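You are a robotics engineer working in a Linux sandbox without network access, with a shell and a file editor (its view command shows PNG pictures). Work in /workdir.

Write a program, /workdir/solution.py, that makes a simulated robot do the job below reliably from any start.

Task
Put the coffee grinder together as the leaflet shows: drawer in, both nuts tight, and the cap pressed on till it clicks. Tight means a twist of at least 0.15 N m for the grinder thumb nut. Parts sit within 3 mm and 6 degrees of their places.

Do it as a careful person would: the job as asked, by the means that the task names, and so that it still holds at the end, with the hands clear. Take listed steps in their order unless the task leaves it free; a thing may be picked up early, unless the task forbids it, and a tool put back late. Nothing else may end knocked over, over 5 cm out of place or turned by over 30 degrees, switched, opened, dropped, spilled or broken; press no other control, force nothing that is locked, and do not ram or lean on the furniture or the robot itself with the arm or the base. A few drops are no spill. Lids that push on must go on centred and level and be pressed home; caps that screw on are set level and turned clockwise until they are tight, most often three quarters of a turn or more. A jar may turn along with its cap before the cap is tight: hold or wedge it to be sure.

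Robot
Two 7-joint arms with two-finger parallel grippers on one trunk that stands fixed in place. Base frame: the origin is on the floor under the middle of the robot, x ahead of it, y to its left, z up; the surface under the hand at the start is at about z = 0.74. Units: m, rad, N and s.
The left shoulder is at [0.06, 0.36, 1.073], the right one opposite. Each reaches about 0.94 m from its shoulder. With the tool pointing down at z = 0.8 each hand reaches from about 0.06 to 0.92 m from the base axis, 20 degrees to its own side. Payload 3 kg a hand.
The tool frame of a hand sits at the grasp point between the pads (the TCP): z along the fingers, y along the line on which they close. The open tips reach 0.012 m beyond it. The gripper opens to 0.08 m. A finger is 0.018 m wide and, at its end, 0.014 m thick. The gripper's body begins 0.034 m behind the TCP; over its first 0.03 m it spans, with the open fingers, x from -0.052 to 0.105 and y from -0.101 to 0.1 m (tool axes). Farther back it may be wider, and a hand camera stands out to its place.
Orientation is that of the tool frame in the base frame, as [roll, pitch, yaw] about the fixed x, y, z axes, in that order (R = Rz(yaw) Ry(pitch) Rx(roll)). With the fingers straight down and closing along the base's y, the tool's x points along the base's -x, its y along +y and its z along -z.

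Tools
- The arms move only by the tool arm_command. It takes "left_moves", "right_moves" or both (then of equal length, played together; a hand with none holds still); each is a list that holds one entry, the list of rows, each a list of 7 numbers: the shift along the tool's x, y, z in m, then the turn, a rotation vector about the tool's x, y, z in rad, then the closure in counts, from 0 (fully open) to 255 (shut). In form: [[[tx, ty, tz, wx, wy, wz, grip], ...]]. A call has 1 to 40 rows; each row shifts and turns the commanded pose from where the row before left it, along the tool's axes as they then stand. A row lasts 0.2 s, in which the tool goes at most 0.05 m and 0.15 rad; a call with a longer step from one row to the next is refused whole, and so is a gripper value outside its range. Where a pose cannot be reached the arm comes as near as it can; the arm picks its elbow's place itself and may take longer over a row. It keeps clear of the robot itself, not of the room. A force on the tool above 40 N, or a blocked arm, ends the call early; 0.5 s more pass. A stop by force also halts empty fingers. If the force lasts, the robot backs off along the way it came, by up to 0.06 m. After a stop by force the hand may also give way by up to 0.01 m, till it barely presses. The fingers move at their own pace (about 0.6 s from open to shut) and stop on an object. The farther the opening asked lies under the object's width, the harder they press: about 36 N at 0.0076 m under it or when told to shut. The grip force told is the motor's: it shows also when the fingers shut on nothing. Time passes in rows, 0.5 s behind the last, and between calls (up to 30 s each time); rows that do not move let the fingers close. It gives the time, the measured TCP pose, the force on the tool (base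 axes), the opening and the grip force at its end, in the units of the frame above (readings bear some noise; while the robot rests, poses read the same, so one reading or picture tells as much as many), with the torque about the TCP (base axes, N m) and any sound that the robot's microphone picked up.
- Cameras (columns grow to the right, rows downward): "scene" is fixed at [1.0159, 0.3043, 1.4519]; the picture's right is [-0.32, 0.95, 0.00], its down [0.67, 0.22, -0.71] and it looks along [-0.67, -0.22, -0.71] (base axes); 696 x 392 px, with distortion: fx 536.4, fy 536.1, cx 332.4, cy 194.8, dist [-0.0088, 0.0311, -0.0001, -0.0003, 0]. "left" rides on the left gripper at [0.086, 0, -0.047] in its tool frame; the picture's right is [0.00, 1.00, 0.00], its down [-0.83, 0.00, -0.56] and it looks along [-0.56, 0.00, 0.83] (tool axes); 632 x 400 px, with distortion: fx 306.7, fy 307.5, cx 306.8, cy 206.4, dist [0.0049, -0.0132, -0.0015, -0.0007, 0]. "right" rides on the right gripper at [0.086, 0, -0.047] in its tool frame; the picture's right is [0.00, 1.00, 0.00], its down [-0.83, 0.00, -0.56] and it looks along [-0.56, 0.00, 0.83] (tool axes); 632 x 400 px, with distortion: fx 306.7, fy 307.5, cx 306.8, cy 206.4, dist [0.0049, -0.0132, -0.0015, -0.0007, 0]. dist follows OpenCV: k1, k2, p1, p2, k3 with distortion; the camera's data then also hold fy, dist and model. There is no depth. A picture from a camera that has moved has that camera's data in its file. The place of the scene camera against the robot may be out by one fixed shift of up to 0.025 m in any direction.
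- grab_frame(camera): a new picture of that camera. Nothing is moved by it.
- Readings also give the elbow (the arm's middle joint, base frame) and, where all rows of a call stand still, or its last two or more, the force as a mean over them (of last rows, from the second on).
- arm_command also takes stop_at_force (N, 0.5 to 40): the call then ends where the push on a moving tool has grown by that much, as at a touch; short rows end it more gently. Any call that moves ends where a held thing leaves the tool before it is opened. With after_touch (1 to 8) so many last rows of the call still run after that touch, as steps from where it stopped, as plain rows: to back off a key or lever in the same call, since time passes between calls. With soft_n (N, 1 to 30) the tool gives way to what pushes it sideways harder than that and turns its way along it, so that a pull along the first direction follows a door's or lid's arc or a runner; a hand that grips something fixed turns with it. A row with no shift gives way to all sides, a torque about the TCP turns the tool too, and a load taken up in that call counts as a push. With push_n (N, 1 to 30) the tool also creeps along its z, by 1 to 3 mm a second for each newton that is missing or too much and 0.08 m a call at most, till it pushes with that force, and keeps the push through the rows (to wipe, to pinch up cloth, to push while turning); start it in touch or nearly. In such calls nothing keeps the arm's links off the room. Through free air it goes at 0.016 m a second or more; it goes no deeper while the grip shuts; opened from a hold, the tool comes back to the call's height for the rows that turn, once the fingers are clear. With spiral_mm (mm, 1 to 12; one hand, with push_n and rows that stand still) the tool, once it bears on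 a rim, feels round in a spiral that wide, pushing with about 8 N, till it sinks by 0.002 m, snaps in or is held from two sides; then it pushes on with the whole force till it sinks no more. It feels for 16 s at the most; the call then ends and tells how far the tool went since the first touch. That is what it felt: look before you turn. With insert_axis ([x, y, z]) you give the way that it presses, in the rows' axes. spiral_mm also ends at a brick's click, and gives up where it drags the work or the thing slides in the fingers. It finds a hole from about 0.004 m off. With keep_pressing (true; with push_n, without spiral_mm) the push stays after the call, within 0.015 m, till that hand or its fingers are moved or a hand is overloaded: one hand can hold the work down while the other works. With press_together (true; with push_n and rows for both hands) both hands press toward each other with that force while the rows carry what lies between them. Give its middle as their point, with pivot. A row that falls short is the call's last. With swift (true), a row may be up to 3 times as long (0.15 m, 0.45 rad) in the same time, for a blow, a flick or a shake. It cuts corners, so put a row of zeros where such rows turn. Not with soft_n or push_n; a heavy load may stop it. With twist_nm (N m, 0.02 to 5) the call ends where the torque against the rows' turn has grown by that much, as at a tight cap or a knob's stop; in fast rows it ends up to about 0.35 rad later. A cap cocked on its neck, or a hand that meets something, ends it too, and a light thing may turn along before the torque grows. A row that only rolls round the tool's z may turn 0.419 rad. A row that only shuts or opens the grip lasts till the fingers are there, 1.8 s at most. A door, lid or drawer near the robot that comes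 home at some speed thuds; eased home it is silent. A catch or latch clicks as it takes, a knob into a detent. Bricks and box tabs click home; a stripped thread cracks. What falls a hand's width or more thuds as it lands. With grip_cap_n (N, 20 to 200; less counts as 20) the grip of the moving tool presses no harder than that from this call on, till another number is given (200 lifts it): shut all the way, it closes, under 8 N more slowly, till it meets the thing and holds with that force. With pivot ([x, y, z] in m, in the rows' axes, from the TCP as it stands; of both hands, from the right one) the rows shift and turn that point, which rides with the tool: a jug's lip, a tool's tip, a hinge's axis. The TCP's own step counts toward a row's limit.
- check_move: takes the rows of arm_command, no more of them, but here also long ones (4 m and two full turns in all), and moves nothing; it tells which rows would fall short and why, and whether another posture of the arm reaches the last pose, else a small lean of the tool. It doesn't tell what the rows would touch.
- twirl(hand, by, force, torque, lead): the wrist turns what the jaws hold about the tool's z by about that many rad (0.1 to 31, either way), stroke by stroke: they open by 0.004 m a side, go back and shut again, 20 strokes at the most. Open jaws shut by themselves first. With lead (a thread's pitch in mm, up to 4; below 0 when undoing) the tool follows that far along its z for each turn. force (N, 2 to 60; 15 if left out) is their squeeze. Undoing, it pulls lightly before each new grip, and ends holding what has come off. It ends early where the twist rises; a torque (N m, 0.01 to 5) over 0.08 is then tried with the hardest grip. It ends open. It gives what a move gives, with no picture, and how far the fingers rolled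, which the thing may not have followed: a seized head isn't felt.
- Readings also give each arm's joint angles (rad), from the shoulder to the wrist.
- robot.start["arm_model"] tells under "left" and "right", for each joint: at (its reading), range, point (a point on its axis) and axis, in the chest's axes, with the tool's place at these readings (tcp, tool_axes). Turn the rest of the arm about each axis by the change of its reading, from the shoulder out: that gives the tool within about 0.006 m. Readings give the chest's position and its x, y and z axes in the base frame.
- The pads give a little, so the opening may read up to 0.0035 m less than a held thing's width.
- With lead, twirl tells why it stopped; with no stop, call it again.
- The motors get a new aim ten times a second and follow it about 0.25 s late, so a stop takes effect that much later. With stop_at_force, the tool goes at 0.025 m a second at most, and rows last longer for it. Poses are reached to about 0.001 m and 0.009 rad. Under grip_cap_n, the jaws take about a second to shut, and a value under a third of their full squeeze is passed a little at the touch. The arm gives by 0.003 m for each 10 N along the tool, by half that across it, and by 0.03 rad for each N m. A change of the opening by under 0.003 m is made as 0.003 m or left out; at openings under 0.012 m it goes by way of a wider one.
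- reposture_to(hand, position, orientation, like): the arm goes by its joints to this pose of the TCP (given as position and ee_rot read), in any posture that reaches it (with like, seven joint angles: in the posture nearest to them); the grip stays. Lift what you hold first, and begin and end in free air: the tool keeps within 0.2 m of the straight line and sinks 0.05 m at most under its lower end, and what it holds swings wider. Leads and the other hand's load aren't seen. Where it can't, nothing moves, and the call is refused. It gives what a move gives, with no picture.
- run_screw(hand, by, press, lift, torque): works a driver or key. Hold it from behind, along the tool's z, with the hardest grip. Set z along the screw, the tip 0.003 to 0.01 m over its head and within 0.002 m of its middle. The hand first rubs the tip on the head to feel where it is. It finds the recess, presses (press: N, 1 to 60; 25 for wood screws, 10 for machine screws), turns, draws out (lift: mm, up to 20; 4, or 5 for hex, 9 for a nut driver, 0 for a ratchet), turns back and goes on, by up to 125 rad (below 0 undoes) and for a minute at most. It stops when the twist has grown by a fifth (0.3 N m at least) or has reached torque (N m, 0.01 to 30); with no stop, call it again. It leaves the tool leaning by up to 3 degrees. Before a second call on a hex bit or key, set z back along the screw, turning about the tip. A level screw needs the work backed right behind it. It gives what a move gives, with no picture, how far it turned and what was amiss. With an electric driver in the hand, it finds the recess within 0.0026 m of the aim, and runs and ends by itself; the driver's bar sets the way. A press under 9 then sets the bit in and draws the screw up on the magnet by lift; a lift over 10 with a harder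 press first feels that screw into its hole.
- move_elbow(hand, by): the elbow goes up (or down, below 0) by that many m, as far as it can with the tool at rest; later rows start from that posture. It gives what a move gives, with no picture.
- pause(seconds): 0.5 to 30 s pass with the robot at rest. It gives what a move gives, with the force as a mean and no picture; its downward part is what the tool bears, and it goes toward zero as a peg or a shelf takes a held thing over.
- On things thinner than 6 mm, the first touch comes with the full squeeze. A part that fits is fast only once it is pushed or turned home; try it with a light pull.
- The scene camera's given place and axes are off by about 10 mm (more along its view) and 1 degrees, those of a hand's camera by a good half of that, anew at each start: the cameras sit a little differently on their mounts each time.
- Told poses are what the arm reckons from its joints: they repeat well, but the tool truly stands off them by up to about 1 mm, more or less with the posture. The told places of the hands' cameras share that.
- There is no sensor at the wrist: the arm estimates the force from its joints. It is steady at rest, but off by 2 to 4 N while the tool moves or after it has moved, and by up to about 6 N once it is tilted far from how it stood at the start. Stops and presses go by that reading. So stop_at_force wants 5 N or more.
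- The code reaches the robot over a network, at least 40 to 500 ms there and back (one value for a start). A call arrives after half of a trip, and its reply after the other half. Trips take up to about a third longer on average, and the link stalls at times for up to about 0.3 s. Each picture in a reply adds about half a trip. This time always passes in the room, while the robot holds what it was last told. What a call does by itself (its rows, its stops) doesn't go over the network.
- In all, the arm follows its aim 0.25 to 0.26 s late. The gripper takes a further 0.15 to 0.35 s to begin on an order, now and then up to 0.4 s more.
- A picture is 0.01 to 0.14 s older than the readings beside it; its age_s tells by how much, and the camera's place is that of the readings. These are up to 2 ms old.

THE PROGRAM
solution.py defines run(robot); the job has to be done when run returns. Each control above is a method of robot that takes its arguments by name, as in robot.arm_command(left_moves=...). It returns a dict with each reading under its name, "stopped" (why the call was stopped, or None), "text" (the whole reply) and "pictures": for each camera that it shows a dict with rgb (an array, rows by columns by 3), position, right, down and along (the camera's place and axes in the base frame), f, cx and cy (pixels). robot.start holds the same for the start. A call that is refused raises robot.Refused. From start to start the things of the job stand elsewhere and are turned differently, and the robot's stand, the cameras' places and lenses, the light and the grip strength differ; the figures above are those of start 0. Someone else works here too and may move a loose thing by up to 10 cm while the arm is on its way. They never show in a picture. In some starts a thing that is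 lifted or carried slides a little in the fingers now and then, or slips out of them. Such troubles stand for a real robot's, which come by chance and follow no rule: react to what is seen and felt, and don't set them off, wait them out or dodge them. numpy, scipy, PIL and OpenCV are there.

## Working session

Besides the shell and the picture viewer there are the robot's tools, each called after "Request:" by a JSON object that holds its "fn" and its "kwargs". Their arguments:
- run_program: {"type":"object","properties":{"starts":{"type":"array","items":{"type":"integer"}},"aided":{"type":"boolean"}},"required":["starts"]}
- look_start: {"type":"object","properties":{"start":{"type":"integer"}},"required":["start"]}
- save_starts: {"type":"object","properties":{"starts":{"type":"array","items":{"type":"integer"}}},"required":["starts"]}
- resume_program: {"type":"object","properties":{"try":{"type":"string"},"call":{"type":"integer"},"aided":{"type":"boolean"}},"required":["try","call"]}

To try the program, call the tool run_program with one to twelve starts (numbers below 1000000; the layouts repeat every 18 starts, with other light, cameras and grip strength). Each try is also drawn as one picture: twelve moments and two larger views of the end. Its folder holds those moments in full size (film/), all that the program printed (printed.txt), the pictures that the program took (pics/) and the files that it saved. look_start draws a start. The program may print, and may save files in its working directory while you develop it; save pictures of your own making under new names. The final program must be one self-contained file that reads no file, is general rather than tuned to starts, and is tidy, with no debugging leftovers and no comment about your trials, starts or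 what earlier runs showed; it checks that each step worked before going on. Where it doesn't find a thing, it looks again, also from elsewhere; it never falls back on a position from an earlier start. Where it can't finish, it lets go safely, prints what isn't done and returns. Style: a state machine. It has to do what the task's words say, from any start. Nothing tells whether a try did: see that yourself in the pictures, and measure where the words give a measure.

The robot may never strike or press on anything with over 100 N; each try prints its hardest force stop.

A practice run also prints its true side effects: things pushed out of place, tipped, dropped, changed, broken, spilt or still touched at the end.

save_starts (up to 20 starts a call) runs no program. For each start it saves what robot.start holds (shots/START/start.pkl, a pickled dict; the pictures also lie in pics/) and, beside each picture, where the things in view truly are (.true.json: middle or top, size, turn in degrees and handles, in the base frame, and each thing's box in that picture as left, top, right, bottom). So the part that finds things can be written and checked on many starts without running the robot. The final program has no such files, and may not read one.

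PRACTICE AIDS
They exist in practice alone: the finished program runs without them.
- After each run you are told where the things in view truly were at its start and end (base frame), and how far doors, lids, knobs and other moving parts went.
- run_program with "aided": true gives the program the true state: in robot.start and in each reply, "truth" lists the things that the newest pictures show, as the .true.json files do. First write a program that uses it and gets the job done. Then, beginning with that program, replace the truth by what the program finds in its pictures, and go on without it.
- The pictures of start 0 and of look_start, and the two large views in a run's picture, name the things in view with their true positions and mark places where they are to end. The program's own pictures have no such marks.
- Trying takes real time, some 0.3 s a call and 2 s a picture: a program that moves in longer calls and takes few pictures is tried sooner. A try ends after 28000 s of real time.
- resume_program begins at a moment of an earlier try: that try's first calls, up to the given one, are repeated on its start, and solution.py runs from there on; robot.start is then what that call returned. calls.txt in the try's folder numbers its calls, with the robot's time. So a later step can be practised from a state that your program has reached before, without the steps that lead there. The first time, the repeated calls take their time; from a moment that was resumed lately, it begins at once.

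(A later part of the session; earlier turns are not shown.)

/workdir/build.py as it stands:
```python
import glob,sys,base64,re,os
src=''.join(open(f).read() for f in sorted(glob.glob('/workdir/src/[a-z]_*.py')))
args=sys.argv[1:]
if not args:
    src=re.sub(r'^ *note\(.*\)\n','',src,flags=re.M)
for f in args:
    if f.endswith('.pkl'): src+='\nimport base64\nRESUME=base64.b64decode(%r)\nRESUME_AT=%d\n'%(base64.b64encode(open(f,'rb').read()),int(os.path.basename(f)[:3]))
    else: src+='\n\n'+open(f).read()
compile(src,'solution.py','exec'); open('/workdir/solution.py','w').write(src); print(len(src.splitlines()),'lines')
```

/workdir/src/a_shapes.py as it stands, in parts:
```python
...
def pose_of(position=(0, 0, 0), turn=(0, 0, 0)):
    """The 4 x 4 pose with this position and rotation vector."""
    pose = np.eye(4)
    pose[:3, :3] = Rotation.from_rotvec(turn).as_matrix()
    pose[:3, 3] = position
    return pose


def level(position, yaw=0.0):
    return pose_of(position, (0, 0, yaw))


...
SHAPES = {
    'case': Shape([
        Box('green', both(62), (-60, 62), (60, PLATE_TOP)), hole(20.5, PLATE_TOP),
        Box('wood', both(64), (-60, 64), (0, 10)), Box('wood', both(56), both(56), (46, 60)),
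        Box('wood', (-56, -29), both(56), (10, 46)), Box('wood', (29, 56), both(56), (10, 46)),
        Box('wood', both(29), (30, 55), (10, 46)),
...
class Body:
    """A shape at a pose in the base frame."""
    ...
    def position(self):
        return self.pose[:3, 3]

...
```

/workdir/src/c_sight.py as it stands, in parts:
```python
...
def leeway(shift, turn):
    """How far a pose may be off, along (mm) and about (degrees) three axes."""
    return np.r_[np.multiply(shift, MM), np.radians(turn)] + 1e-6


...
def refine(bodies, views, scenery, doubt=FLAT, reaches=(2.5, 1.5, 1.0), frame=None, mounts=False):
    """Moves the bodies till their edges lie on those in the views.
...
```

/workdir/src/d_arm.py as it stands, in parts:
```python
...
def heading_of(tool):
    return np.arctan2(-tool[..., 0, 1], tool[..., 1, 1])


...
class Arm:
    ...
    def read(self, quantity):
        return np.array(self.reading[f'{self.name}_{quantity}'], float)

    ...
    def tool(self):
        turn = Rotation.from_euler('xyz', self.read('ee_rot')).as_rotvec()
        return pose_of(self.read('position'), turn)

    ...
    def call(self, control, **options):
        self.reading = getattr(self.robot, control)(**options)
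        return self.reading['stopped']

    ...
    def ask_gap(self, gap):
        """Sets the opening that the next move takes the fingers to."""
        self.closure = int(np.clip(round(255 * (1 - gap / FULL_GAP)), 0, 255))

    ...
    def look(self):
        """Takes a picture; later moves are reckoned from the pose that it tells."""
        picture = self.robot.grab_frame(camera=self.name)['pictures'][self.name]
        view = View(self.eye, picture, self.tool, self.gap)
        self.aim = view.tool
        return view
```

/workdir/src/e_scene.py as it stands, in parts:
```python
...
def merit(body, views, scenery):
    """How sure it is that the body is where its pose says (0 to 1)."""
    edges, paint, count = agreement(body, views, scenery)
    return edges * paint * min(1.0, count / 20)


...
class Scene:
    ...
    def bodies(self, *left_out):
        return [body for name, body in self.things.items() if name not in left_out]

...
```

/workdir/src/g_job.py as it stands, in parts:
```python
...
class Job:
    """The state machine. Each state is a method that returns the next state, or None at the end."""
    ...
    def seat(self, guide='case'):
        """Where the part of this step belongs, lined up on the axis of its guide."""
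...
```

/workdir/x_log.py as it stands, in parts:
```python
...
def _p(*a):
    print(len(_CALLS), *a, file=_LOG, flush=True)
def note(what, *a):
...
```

View /workdir/runs/012_start0/fits0.png

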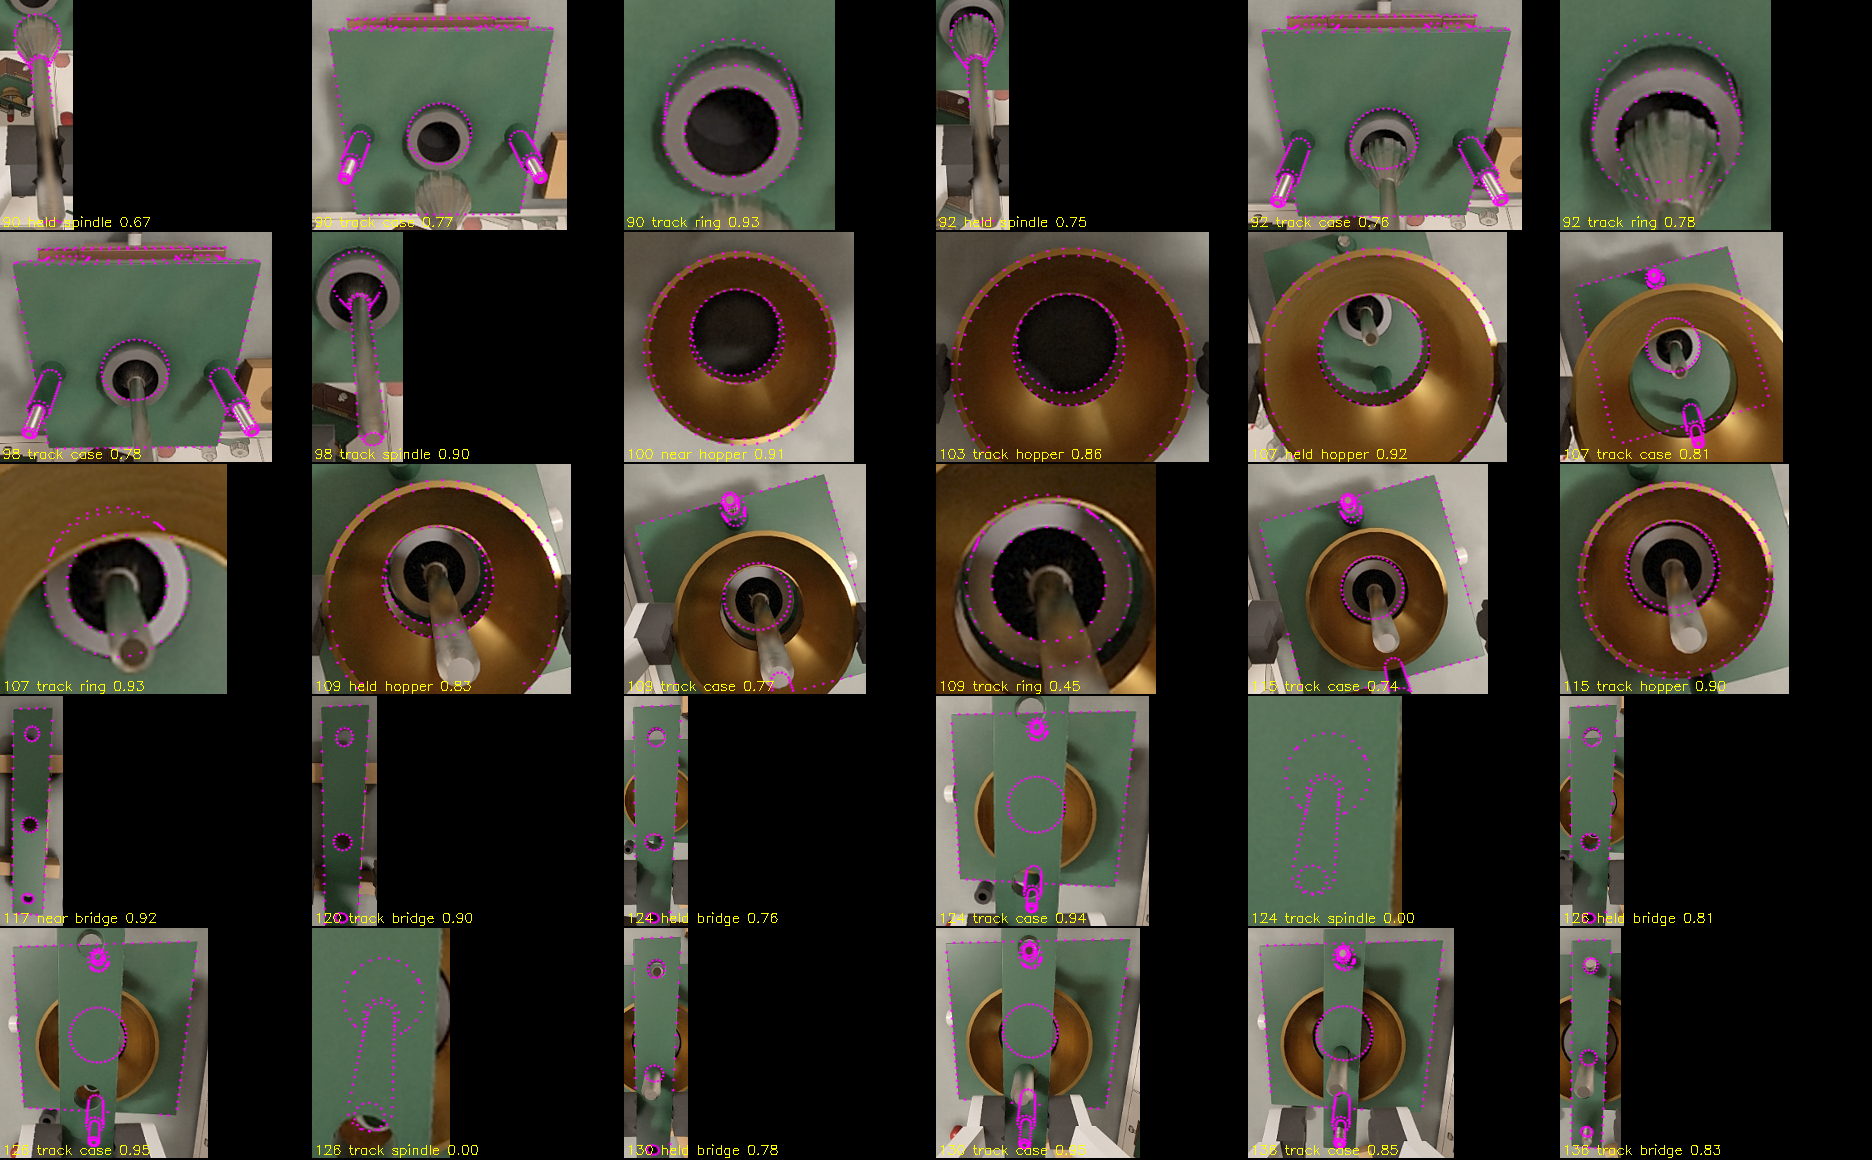

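View /workdir/runs/012_start0/fits1.png

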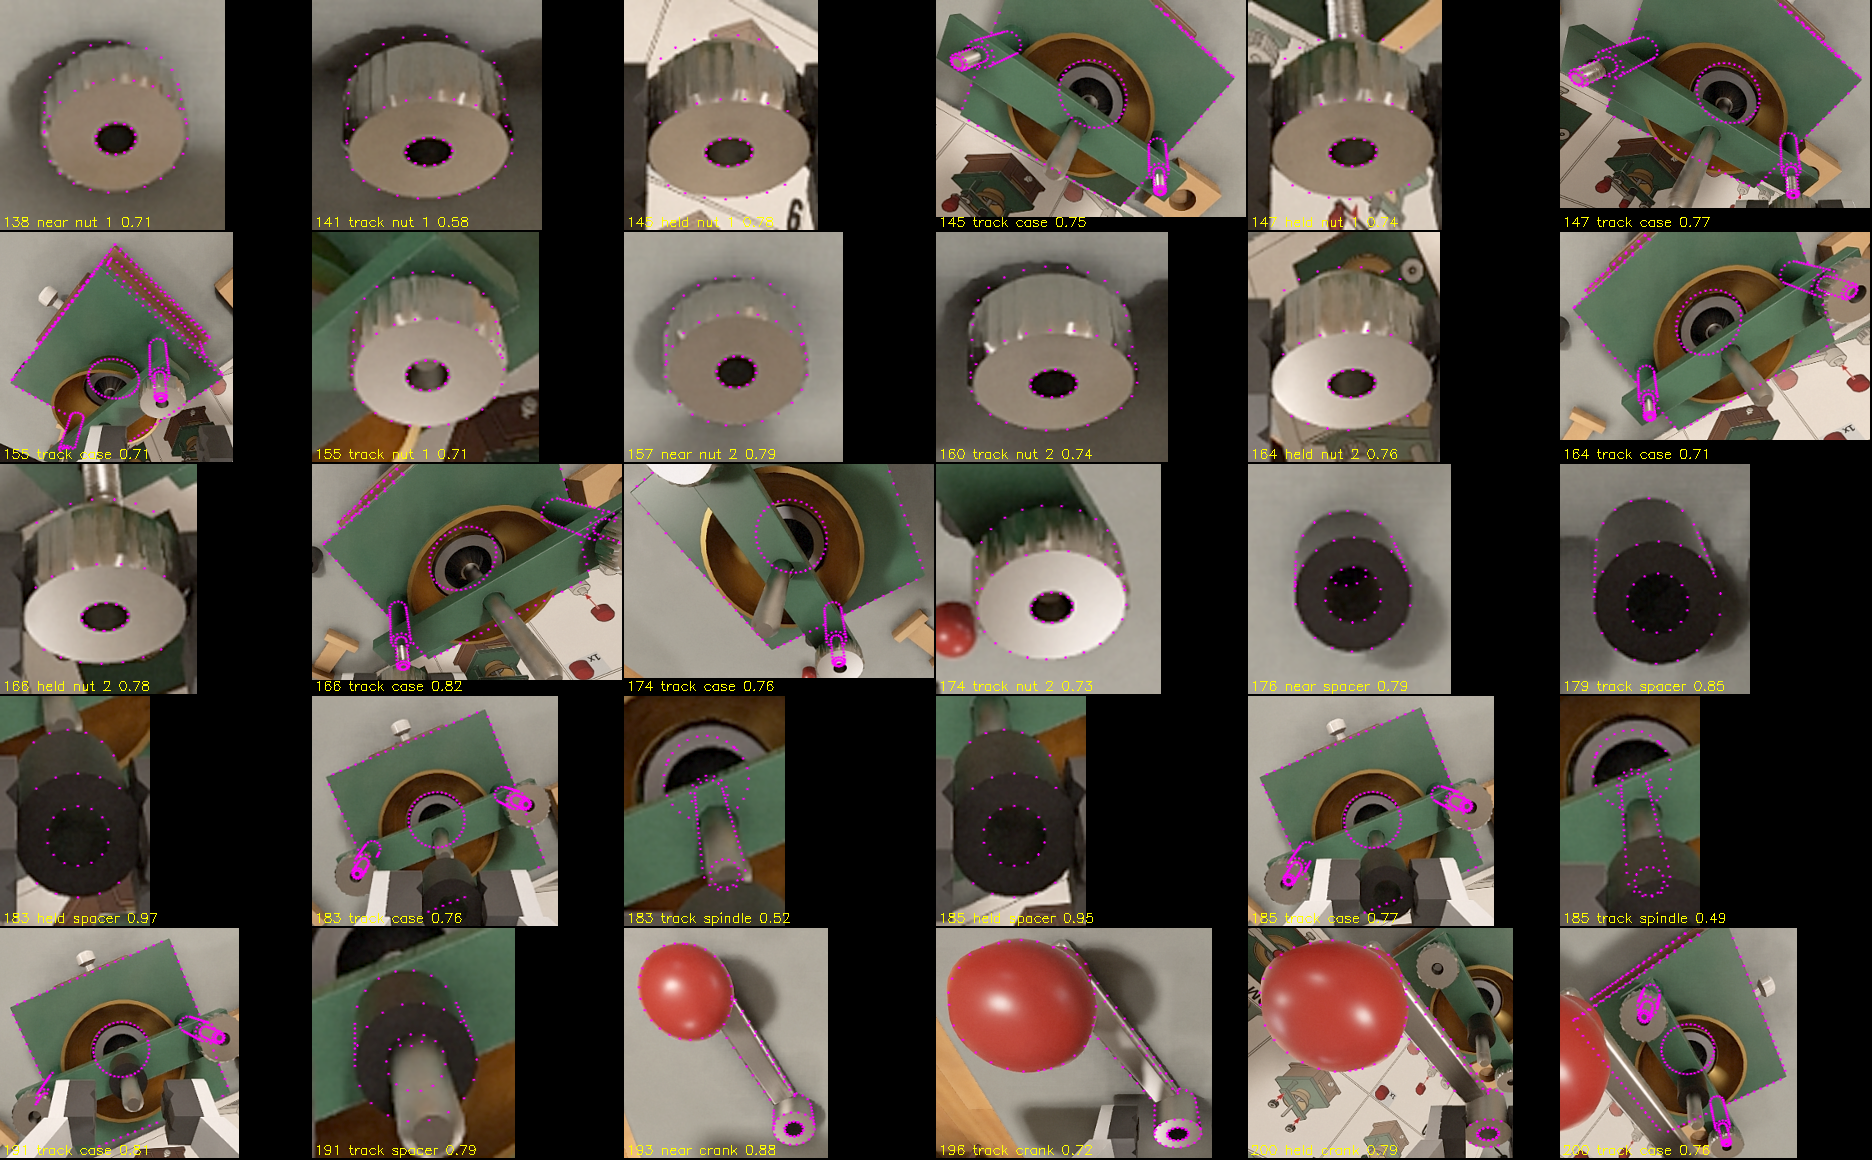

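```bash
cd /workdir; python3 - <<'EOF'
import pickle
C=pickle.load(open('runs/012_start0/calls.pkl','rb'))
for i in (149,150,151,152,168,169,170,171,221,222):
    n,k,r=C[i-1]; print(i,n,{a:b for a,b in k.items() if 'moves' not in a},r['stopped'],[ (a,r[a]) for a in r if not a.startswith(('right','chest','text','stopped')) and a not in('left_elbow',)])
print(C[149][2]['text'][:300])
EOF
head -c 1500 runs/012_start0/printed.txt | tail -c 500
```

```text
149 arm_command {'stop_at_force': 6} None [('t', 295.2), ('left_position', [0.5547, -0.0398, 0.8818]), ('left_ee_rot', [3.14, 0.0, 2.229]), ('left_wrist_force', [-0.5, 3.9, 1.2]), ('left_moment', [-0.31, 0.01, -0.03]), ('left_finger_gap', 0.0226), ('left_grip_force', 36.1), ('left_joint angles', [0.342, 0.532, 0.363, 1.876, -0.262, 0.778, -0.066]), ("left joints allow a turn about the tool's z of", [4.014, -2.793])]
150 twirl {'hand': 'left', 'by': 12, 'lead': 1.0, 'torque': 0.25} None [('t', 336.1), ('left_position', [0.5552, -0.0407, 0.8791]), ('left_ee_rot', [3.131, 0.005, -0.354]), ('left_wrist_force', [-0.5, 2.8, -0.6]), ('left_mean force', [-0.5, 2.8, -0.7]), ('left_moment', [-0.31, -0.05, 0.05]), ('left_finger_gap', 0.0359), ('left_grip_force', 0.0), ('left_joint angles', [-0.005, 0.67, 0.756, 1.848, -0.581, 0.86, -2.459]), ('fingers rolled', 12.008), ('strokes', 5)]
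151 twirl {'hand': 'left', 'by': 12, 'lead': 1.0, 'torque': 0.25} None [('t', 386.3), ('left_position', [0.5554, -0.0405, 0.8762]), ('left_ee_rot', [3.136, 0.018, 0.202]), ('left_wrist_force', [-0.5, 2.0, -1.4]), ('left_mean force', [-0.46, 1.75, -1.37]), ('left_moment', [-0.09, 0.02, -0.03]), ('left_finger_gap', 0.0359), ('left_grip_force', 0.0), ('left_joint angles', [0.093, 0.627, 0.641, 1.854, -0.471, 0.827, -1.97]), ('fingers rolled', 12.008), ('strokes', 5)]
152 twirl {'hand': 'left', 'by': 12, 'lead': 1.0, 'torque': 0.25} None [('t', 437.4), ('left_position', [0.5551, -0.0408, 0.8749]), ('left_ee_rot', [-3.128, 0.019, 0.763]), ('left_wrist_force', [-0.7, 2.1, -1.4]), ('left_mean force', [-0.67, 2.15, -1.37]), ('left_moment', [-0.1, 0.08, 0.01]), ('left_finger_gap', 0.0359), ('left_grip_force', 0.1), ('left_joint angles', [0.188, 0.595, 0.534, 1.852, -0.38, 0.817, -1.464]), ('fingers rolled', 12.008), ('strokes', 6)]
168 arm_command {'stop_at_force': 6} None [('t', 460.0), ('left_position', [0.4552, -0.0412, 0.8819]), ('left_ee_rot', [-3.14, 0.009, 0.925]), ('left_wrist_force', [-3.0, 1.2, 0.0]), ('left_moment', [0.08, 0.04, 0.02]), ('left_finger_gap', 0.0226), ('left_grip_force', 35.9), ('left_joint angles', [0.161, 0.401, 0.63, 2.162, -0.36, 0.681, -1.18]), ("left joints allow a turn about the tool's z of", [2.793, -3.491])]
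169 twirl {'hand': 'left', 'by': 12, 'lead': 1.0, 'torque': 0.25} None [('t', 510.1), ('left_position', [0.4538, -0.0406, 0.8796]), ('left_ee_rot', [-3.131, 0.016, 1.49]), ('left_wrist_force', [-1.1, 1.3, -2.0]), ('left_mean force', [-1.12, 1.2, -1.94]), ('left_moment', [-0.1, -0.09, 0.07]), ('left_finger_gap', 0.0359), ('left_grip_force', 0.1), ('left_joint angles', [0.267, 0.375, 0.52, 2.173, -0.272, 0.656, -0.675]), ('fingers rolled', 12.008), ('strokes', 6)]
170 twirl {'hand': 'left', 'by': 12, 'lead': 1.0, 'torque': 0.25} None [('t', 551.6), ('left_position', [0.4528, -0.0391, 0.8777]), ('left_ee_rot', [3.122, -0.01, -1.087]), ('left_wrist_force', [-1.1, 0.9, -1.5]), ('left_mean force', [-1.19, 0.91, -1.61]), ('left_moment', [-0.07, -0.07, -0.03]), ('left_finger_gap', 0.0359), ('left_grip_force', 0.1), ('left_joint angles', [-0.166, 0.564, 0.965, 2.152, -0.658, 0.756, -3.002]), ('fingers rolled', 12.008), ('strokes', 5)]
171 twirl {'hand': 'left', 'by': 12, 'lead': 1.0, 'torque': 0.25} None [('t', 601.2), ('left_position', [0.4526, -0.0379, 0.8751]), ('left_ee_rot', [3.112, 0.0, -0.536]), ('left_wrist_force', [-1.2, 1.9, -1.3]), ('left_mean force', [-1.01, 1.86, -1.35]), ('left_moment', [-0.07, -0.01, 0.05]), ('left_finger_gap', 0.0359), ('left_grip_force', 0.0), ('left_joint angles', [-0.089, 0.508, 0.874, 2.169, -0.564, 0.705, -2.513]), ('fingers rolled', 12.008), ('strokes', 5)]
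221 arm_command {'stop_at_force': 6} stopped in row 4 (left hand): the force on the tool changed by as much as was asked; the commanded pose now lies on the row's line, as far along as the tool got [('t', 680.1), ('left_position', [0.5035, -0.0379, 0.9182]), ('left_ee_rot', [-3.136, 0.002, 1.675]), ('left_wrist_force', [0.5, 1.9, -1.0]), ('left_moment', [-0.2, 0.12, 0.05]), ('left_finger_gap', 0.0166), ('left_grip_force', 35.9), ('left_joint angles', [0.136, 0.41, 0.621, 2.026, -0.321, 0.805, -0.522]), ("left joints allow a turn about the tool's z of", [3.491, -2.793])]
222 arm_command {'stop_at_force': 35} None [('t', 683.4), ('left_position', [0.5051, -0.0385, 0.9169]), ('left_ee_rot', [-3.142, 0.007, 1.676]), ('left_wrist_force', [0.4, 2.3, 19.0]), ('left_moment', [-0.11, 0.11, 0.09]), ('left_finger_gap', 0.0164), ('left_grip_force', 35.9), ('left_joint angles', [0.138, 0.414, 0.618, 2.026, -0.326, 0.792, -0.518]), ("left joints allow a turn about the tool's z of", [3.491, -2.793])]
t: 336.1
left_position: [0.5552, -0.0407, 0.8791]
left_ee_rot: [3.131, 0.005, -0.354]
left_wrist_force: [-0.5, 2.8, -0.6]
left_mean force: [-0.5, 2.8, -0.7]
left_moment: [-0.31, -0.05, 0.05]
left_finger_gap: 0.0359
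left_grip_force: 0.0
left_joint angles: [-0.005, 0.67, 0.756, 1.848, -0.581, 0.86, -2
09, 0.02, -0.03]
left_finger_gap: 0.0359
left_grip_force: 0.0
left_joint angles: [0.093, 0.627, 0.641, 1.854, -0.471, 0.827, -1.97]
left_elbow: [0.2929, 0.289, 1.29]
right_position: [0.3509, -0.6198, 1.2024]
right_ee_rot: [-3.136, -0.002, 2.544]
right_wrist_force: [-0.1, 1.2, -0.7]
right_mean force: [-0.17, 1.01, -0.64]
right_moment: [-0.05, 0.26, -0.17]
right_finger_gap: 0.08
right_grip_force: 0.1
right_joint angles: [-0.764, -0.534, 0.03, 2.258, 0.01, 1.417, -0.143]
right_elbow: [-0.0028, -0.2
```

View /workdir/runs/012_start0/fits2.png

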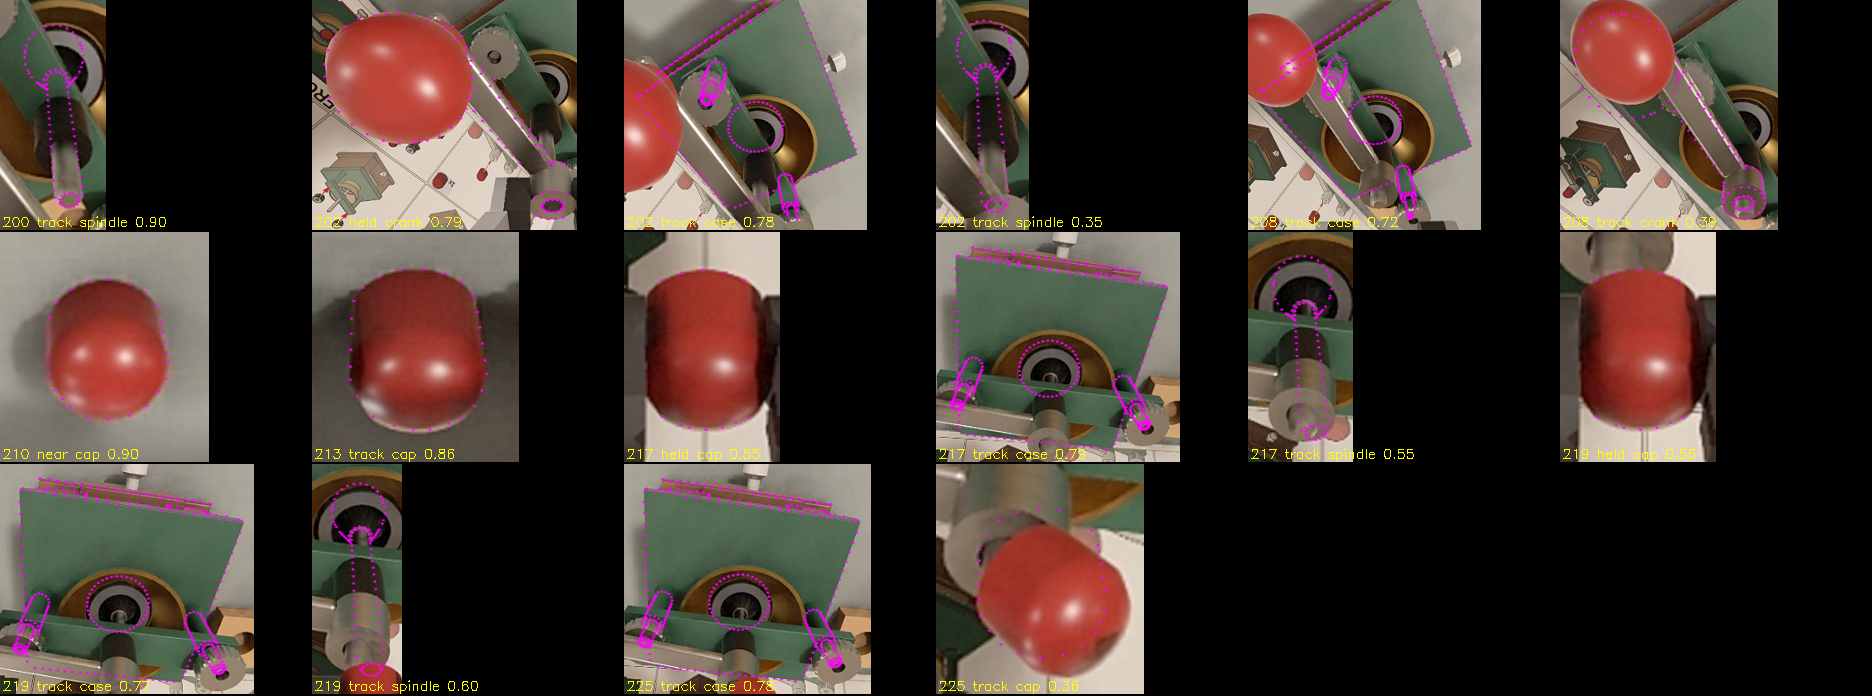

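View /workdir/runs/012_start0/film.png

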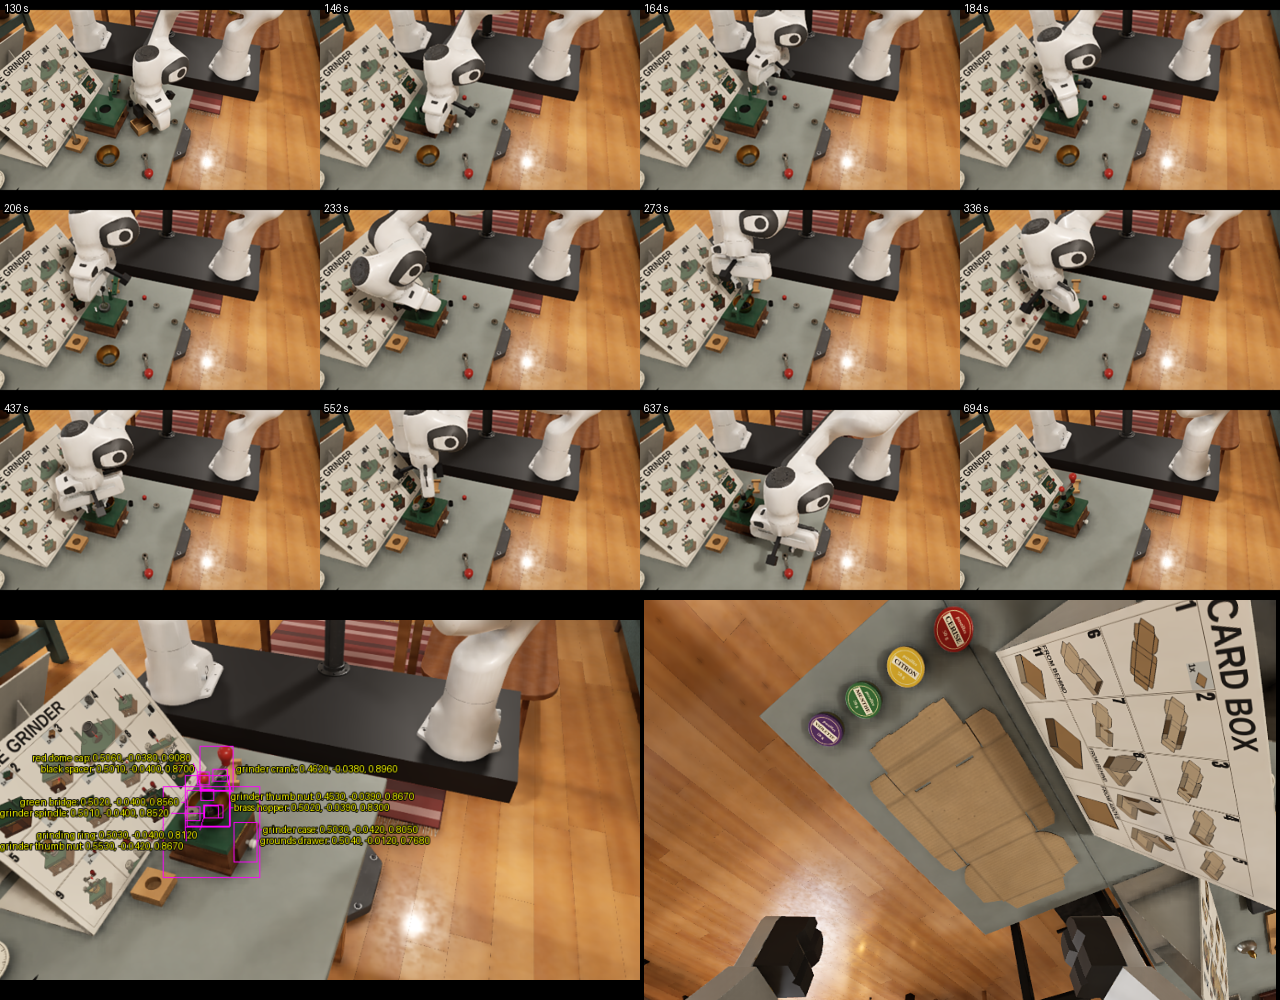

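```bash
cd /workdir; ls runs/012_start0/snaps | tr '\n' ' '; cat > x_exp.py <<'EOF'
def _tighten(self):
    arm = self.arm; base = arm.tool; z = 0
    def rep(tag): _p(tag, 't', arm.reading['t'], arm.reading['stopped'] or '', 'pos', arm.tool[:3, 3] * 1e3, 'F', arm.read('wrist_force'), 'M', arm.read('moment') * 100, 'gap %.1f' % (arm.gap * 1e3), 'grip', arm.read('grip_force'), 'q7 %.2f' % arm.read('joint angles')[6])
    def at(a, z): return base @ pose_of((0, 0, z), (0, 0, a))
    def roll(a, dz, n, **o):
        return arm.call('arm_command', left_moves=[[[0, 0, 0, 0, 0, 0, arm.closure]] + [[0, 0, dz / n, 0, 0, a / n, arm.closure]] * n], **o)
    rep('start')
    for k in range(14):
        arm.ask_gap(0.0215)
        s = roll(3.6, 0.00057, 9 if k < 4 else 25, twist_nm=0.12); rep('turn %d' % k)
        if s: break
        arm.ask_gap(0.029); roll(-3.6, 0, 9); rep('   back')
        v = arm.look(); b = Body(SHAPES['nut'], level(np.r_[self.seat()[:2, 3], (v.tool @ self.hold)[2, 3]]))
        refine([b], [v], self.scene.bodies('nut 1'), leeway((.05, .05, 4), (.05, .05, .05)), (3, 2, 1)); _p('      nut z %.2f' % (b.position[2] * 1e3 - 740), 'tool z %.2f' % (v.tool[2, 3] * 1e3 - 740)); note('track', 'nut 1', b, [v], merit(b, [v], []))
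    arm.ask_gap(0.029); roll(-0.5, 0, 2); rep('open')
    for k in range(2):
        arm.call('twirl', hand='left', by=4, lead=1.0, torque=0.25); rep('twirl'); _p({k: v for k, v in arm.reading.items() if not k.startswith(('left', 'right', 'chest', 'text'))})
    arm.look()
Job.tighten = _tighten; _tighten.__name__ = 'tighten'
EOF
python3 build.py x_log.py x_exp.py runs/012_start0/snaps/149_tighten.pkl
```

```text
088_insert.pkl 098_choose.pkl 098_pick.pkl 105_insert.pkl 115_choose.pkl 115_pick.pkl 122_insert.pkl 136_choose.pkl 136_pick.pkl 143_insert.pkl 149_tighten.pkl 155_choose.pkl 155_pick.pkl 162_insert.pkl 168_tighten.pkl 174_choose.pkl 174_pick.pkl 181_insert.pkl 191_choose.pkl 191_pick.pkl 198_insert.pkl 208_choose.pkl 208_pick.pkl 215_insert.pkl 221_press.pkl 225_choose.pkl 1833 lines
```

Request:
{"fn": "resume_program", "kwargs": {"try": "012_start0", "call": 149}}

```text
start 0: the program ran to its end; ended at 336 s after 5 calls; force stops 0; side effects: none; picture: runs/013_start0/film.png
truly, at the start (base frame, m): grinder case middle [0.513, -0.052, 0.805], turned -90.0 degrees; grounds drawer middle [0.476, 0.104, 0.758], turned -127.0 degrees; grinding ring middle [0.33, -0.009, 0.752], turned -113.0 degrees; grinder spindle middle [0.632, -0.095, 0.798], turned 180.0 degrees; brass hopper middle [0.654, 0.035, 0.758], turned -9.0 degrees; green bridge middle [0.32, -0.092, 0.756], turned -161.0 degrees; black spacer middle [0.4, 0.01, 0.75], turned 27.0 degrees; grinder crank middle [0.643, 0.161, 0.759], turned 29.0 degrees; grinder thumb nut middle [0.439, 0.199, 0.747], turned 69.0 degrees; grinder thumb nut middle [0.38, 0.111, 0.747], turned -43.0 degrees; red dome cap middle [0.349, 0.049, 0.748], turned 176.0 degrees;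 grinder leaflet middle [0.533, -0.242, 0.873], turned -179.0 degrees; box leaflet middle [0.58, -0.456, 0.873], turned 0.0 degrees; spindle block middle [0.632, -0.095, 0.75], turned 180.0 degrees; bridge rest middle [0.32, -0.092, 0.746], turned -161.0 degrees; enamel clock face middle [0.845, -0.275, 0.754], turned 180.0 degrees
truly, at the end (base frame, m): grinder case middle [0.506, -0.043, 0.805], turned -179.0 degrees; grounds drawer middle [0.506, -0.013, 0.768], turned -179.0 degrees; grinding ring middle [0.506, -0.041, 0.812], turned -48.0 degrees; grinder spindle middle [0.506, -0.041, 0.852], turned 173.0 degrees; brass hopper middle [0.505, -0.04, 0.83], turned -54.0 degrees; green bridge middle [0.506, -0.041, 0.856], turned 0.0 degrees; black spacer middle [0.4, 0.01, 0.75], turned 27.0 degrees; grinder crank middle [0.643, 0.161, 0.759], turned 29.0 degrees; grinder thumb nut middle [0.556, -0.04, 0.872], turned -61.0 degrees; grinder thumb nut middle [0.38, 0.111, 0.747], turned -43.0 degrees; red dome cap middle [0.349, 0.049, 0.748], turned 176.0 degrees; spindle block middle [0.632, -0.095, 0.75], turned 180.0 degrees; grinder leaflet middle [0.533, -0.242, 0.873], turned -179.0 degrees; bridge rest middle [0.32, -0.092, 0.746], turned -160.0 degrees; long minute hand middle [0.847, -0.185, 0.745], turned 90.0 degrees; enamel clock face middle [0.845, -0.275, 0.754], turned 180.0 degrees
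```

```bash
cd /workdir; cat runs/013_start0/log.txt | cut -c1-420
```

```text
149 == tighten nut 1 t 295.2 real 403
149 start t 295.2  pos [554.8 -40.  881.8] F [-0.5  3.9  1.2] M [-31.   1.  -3.] gap 22.6 grip 35.6 q7 -0.07
150     text: stopped in row 5 (left hand): the torque grew by the amount asked; the commanded pose is now the measured one
150 turn 0 t 296.7 stopped in row 5 (left hand): the torque grew by the amount asked; the commanded pose is now the measured one pos [555.4 -39.6 881.8] F [0.2 1.  0.2] M [-8. -6. 11.] gap 22.8 grip 22.3 q7 -0.78
151 open t 298.4  pos [555.8 -39.2 881.6] F [-1.6  1.9 -0.8] M [-20. -19.   6.] gap 28.8 grip 0.2 q7 -0.32
152     text: fingers rolled: 3.997 strokes: 3
152 twirl t 316.4  pos [555.6 -40.3 880.8] F [-0.6  2.1 -1.1] M [-23.   0.   1.] gap 35.9 grip 0.1 q7 -1.11
152 {'stopped': None, 't': 316.4, 'fingers rolled': 3.997, 'strokes': 3, 'pictures': {}}
153     text: fingers rolled: 3.997 strokes: 3
153 twirl t 335.6  pos [555.5 -39.9 880.4] F [-0.9  1.9 -1. ] M [-3.  4. 14.] gap 35.9 grip 0.2 q7 -1.89
153 {'stopped': None, 't': 335.6, 'fingers rolled': 3.997, 'strokes': 3, 'pictures': {}}
154 END real 609
```

```bash
cd /workdir; cat > x_exp.py <<'EOF'
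def _tighten(self):
    arm = self.arm; base = arm.tool; z = 0
    def rep(tag): _p(tag, 't', arm.reading['t'], arm.reading['stopped'] or '', 'pos', arm.tool[:3, 3] * 1e3, 'F', arm.read('wrist_force'), 'M', arm.read('moment') * 100, 'gap %.1f' % (arm.gap * 1e3), 'grip', arm.read('grip_force'), 'q7 %.2f' % arm.read('joint angles')[6], 'head %.2f' % heading_of(arm.tool))
    def roll(a, dz, n, **o):
        return arm.call('arm_command', left_moves=[[[0, 0, 0, 0, 0, 0, arm.closure]] + [[0, 0, dz / n, 0, 0, a / n, arm.closure]] * n], **o)
    rep('start'); tight = False
    for k in range(13):
        arm.ask_gap(0.0215)
        if k < 8: roll(3.6, 0.00057, 9); rep('turn %d' % k); done = 3.6
        else:
            for i in range(9):
                roll(0.4, 0.00006, 2); rep('turn %d.%d' % (k, i)); done = 0.4 * (i + 1)
                if arm.read('moment')[2] > 0.4: tight = True; break
        arm.ask_gap(0.029); roll(-done, 0, 9); rep('   back')
        v = arm.look(); b = Body(SHAPES['nut'], level(np.r_[self.seat()[:2, 3], (v.tool @ self.hold)[2, 3]]))
        refine([b], [v], self.scene.bodies('nut 1'), leeway((.05, .05, 4), (.05, .05, .05)), (3, 2, 1)); _p('      nut z %.2f' % (b.position[2] * 1e3 - 740), 'tool z %.2f' % (v.tool[2, 3] * 1e3 - 740)); note('track', 'nut 1', b, [v], merit(b, [v], []))
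        if tight: break
    for k in range(1):
        arm.call('twirl', hand='left', by=4, lead=1.0, torque=0.25); rep('twirl'); _p({k: v for k, v in arm.reading.items() if not k.startswith(('left', 'right', 'chest', 'text'))})
    arm.look()
Job.tighten = _tighten; _tighten.__name__ = 'tighten'
EOF
python3 build.py x_log.py x_exp.py runs/012_start0/snaps/149_tighten.pkl
```

```text
1835 lines
```

Request:
{"fn": "resume_program", "kwargs": {"try": "012_start0", "call": 149}}

```text
start 0: the program ran to its end; ended at 447 s after 81 calls; force stops 0; side effects: none; picture: runs/014_start0/film.png
truly, at the start (base frame, m): grinder case middle [0.513, -0.052, 0.805], turned -90.0 degrees; grounds drawer middle [0.476, 0.104, 0.758], turned -127.0 degrees; grinding ring middle [0.33, -0.009, 0.752], turned -113.0 degrees; grinder spindle middle [0.632, -0.095, 0.798], turned 180.0 degrees; brass hopper middle [0.654, 0.035, 0.758], turned -9.0 degrees; green bridge middle [0.32, -0.092, 0.756], turned -161.0 degrees; black spacer middle [0.4, 0.01, 0.75], turned 27.0 degrees; grinder crank middle [0.643, 0.161, 0.759], turned 29.0 degrees; grinder thumb nut middle [0.439, 0.199, 0.747], turned 69.0 degrees; grinder thumb nut middle [0.38, 0.111, 0.747], turned -43.0 degrees; red dome cap middle [0.349, 0.049, 0.748], turned 176.0 degrees; grinder leaflet middle [0.533, -0.242, 0.873], turned -179.0 degrees; box leaflet middle [0.58, -0.456, 0.873], turned 0.0 degrees; spindle block middle [0.632, -0.095, 0.75], turned 180.0 degrees; bridge rest middle [0.32, -0.092, 0.746], turned -161.0 degrees; enamel clock face middle [0.845, -0.275, 0.754], turned 180.0 degrees
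truly, at the end (base frame, m): grinder case middle [0.504, -0.043, 0.805], turned -180.0 degrees; grounds drawer middle [0.505, -0.013, 0.768], turned -180.0 degrees; grinding ring middle [0.504, -0.04, 0.812], turned -49.0 degrees; grinder spindle middle [0.504, -0.04, 0.852], turned 172.0 degrees; brass hopper middle [0.504, -0.04, 0.83], turned -54.0 degrees; green bridge middle [0.504, -0.041, 0.856], turned 0.0 degrees; black spacer middle [0.4, 0.01, 0.75], turned 27.0 degrees; grinder crank middle [0.643, 0.161, 0.759], turned 29.0 degrees; grinder thumb nut middle [0.554, -0.04, 0.867], turned 74.0 degrees; grinder thumb nut middle [0.38, 0.111, 0.747], turned -43.0 degrees; red dome cap middle [0.349, 0.049, 0.748], turned 176.0 degrees; spindle block middle [0.632, -0.095, 0.75], turned 180.0 degrees; grinder leaflet middle [0.533, -0.242, 0.873], turned -179.0 degrees; bridge rest middle [0.32, -0.092, 0.746], turned -160.0 degrees; centre cap middle [0.82, -0.075, 0.748], turned 180.0 degrees; short hour hand middle [0.854, -0.135, 0.745], turned 180.0 degrees
```

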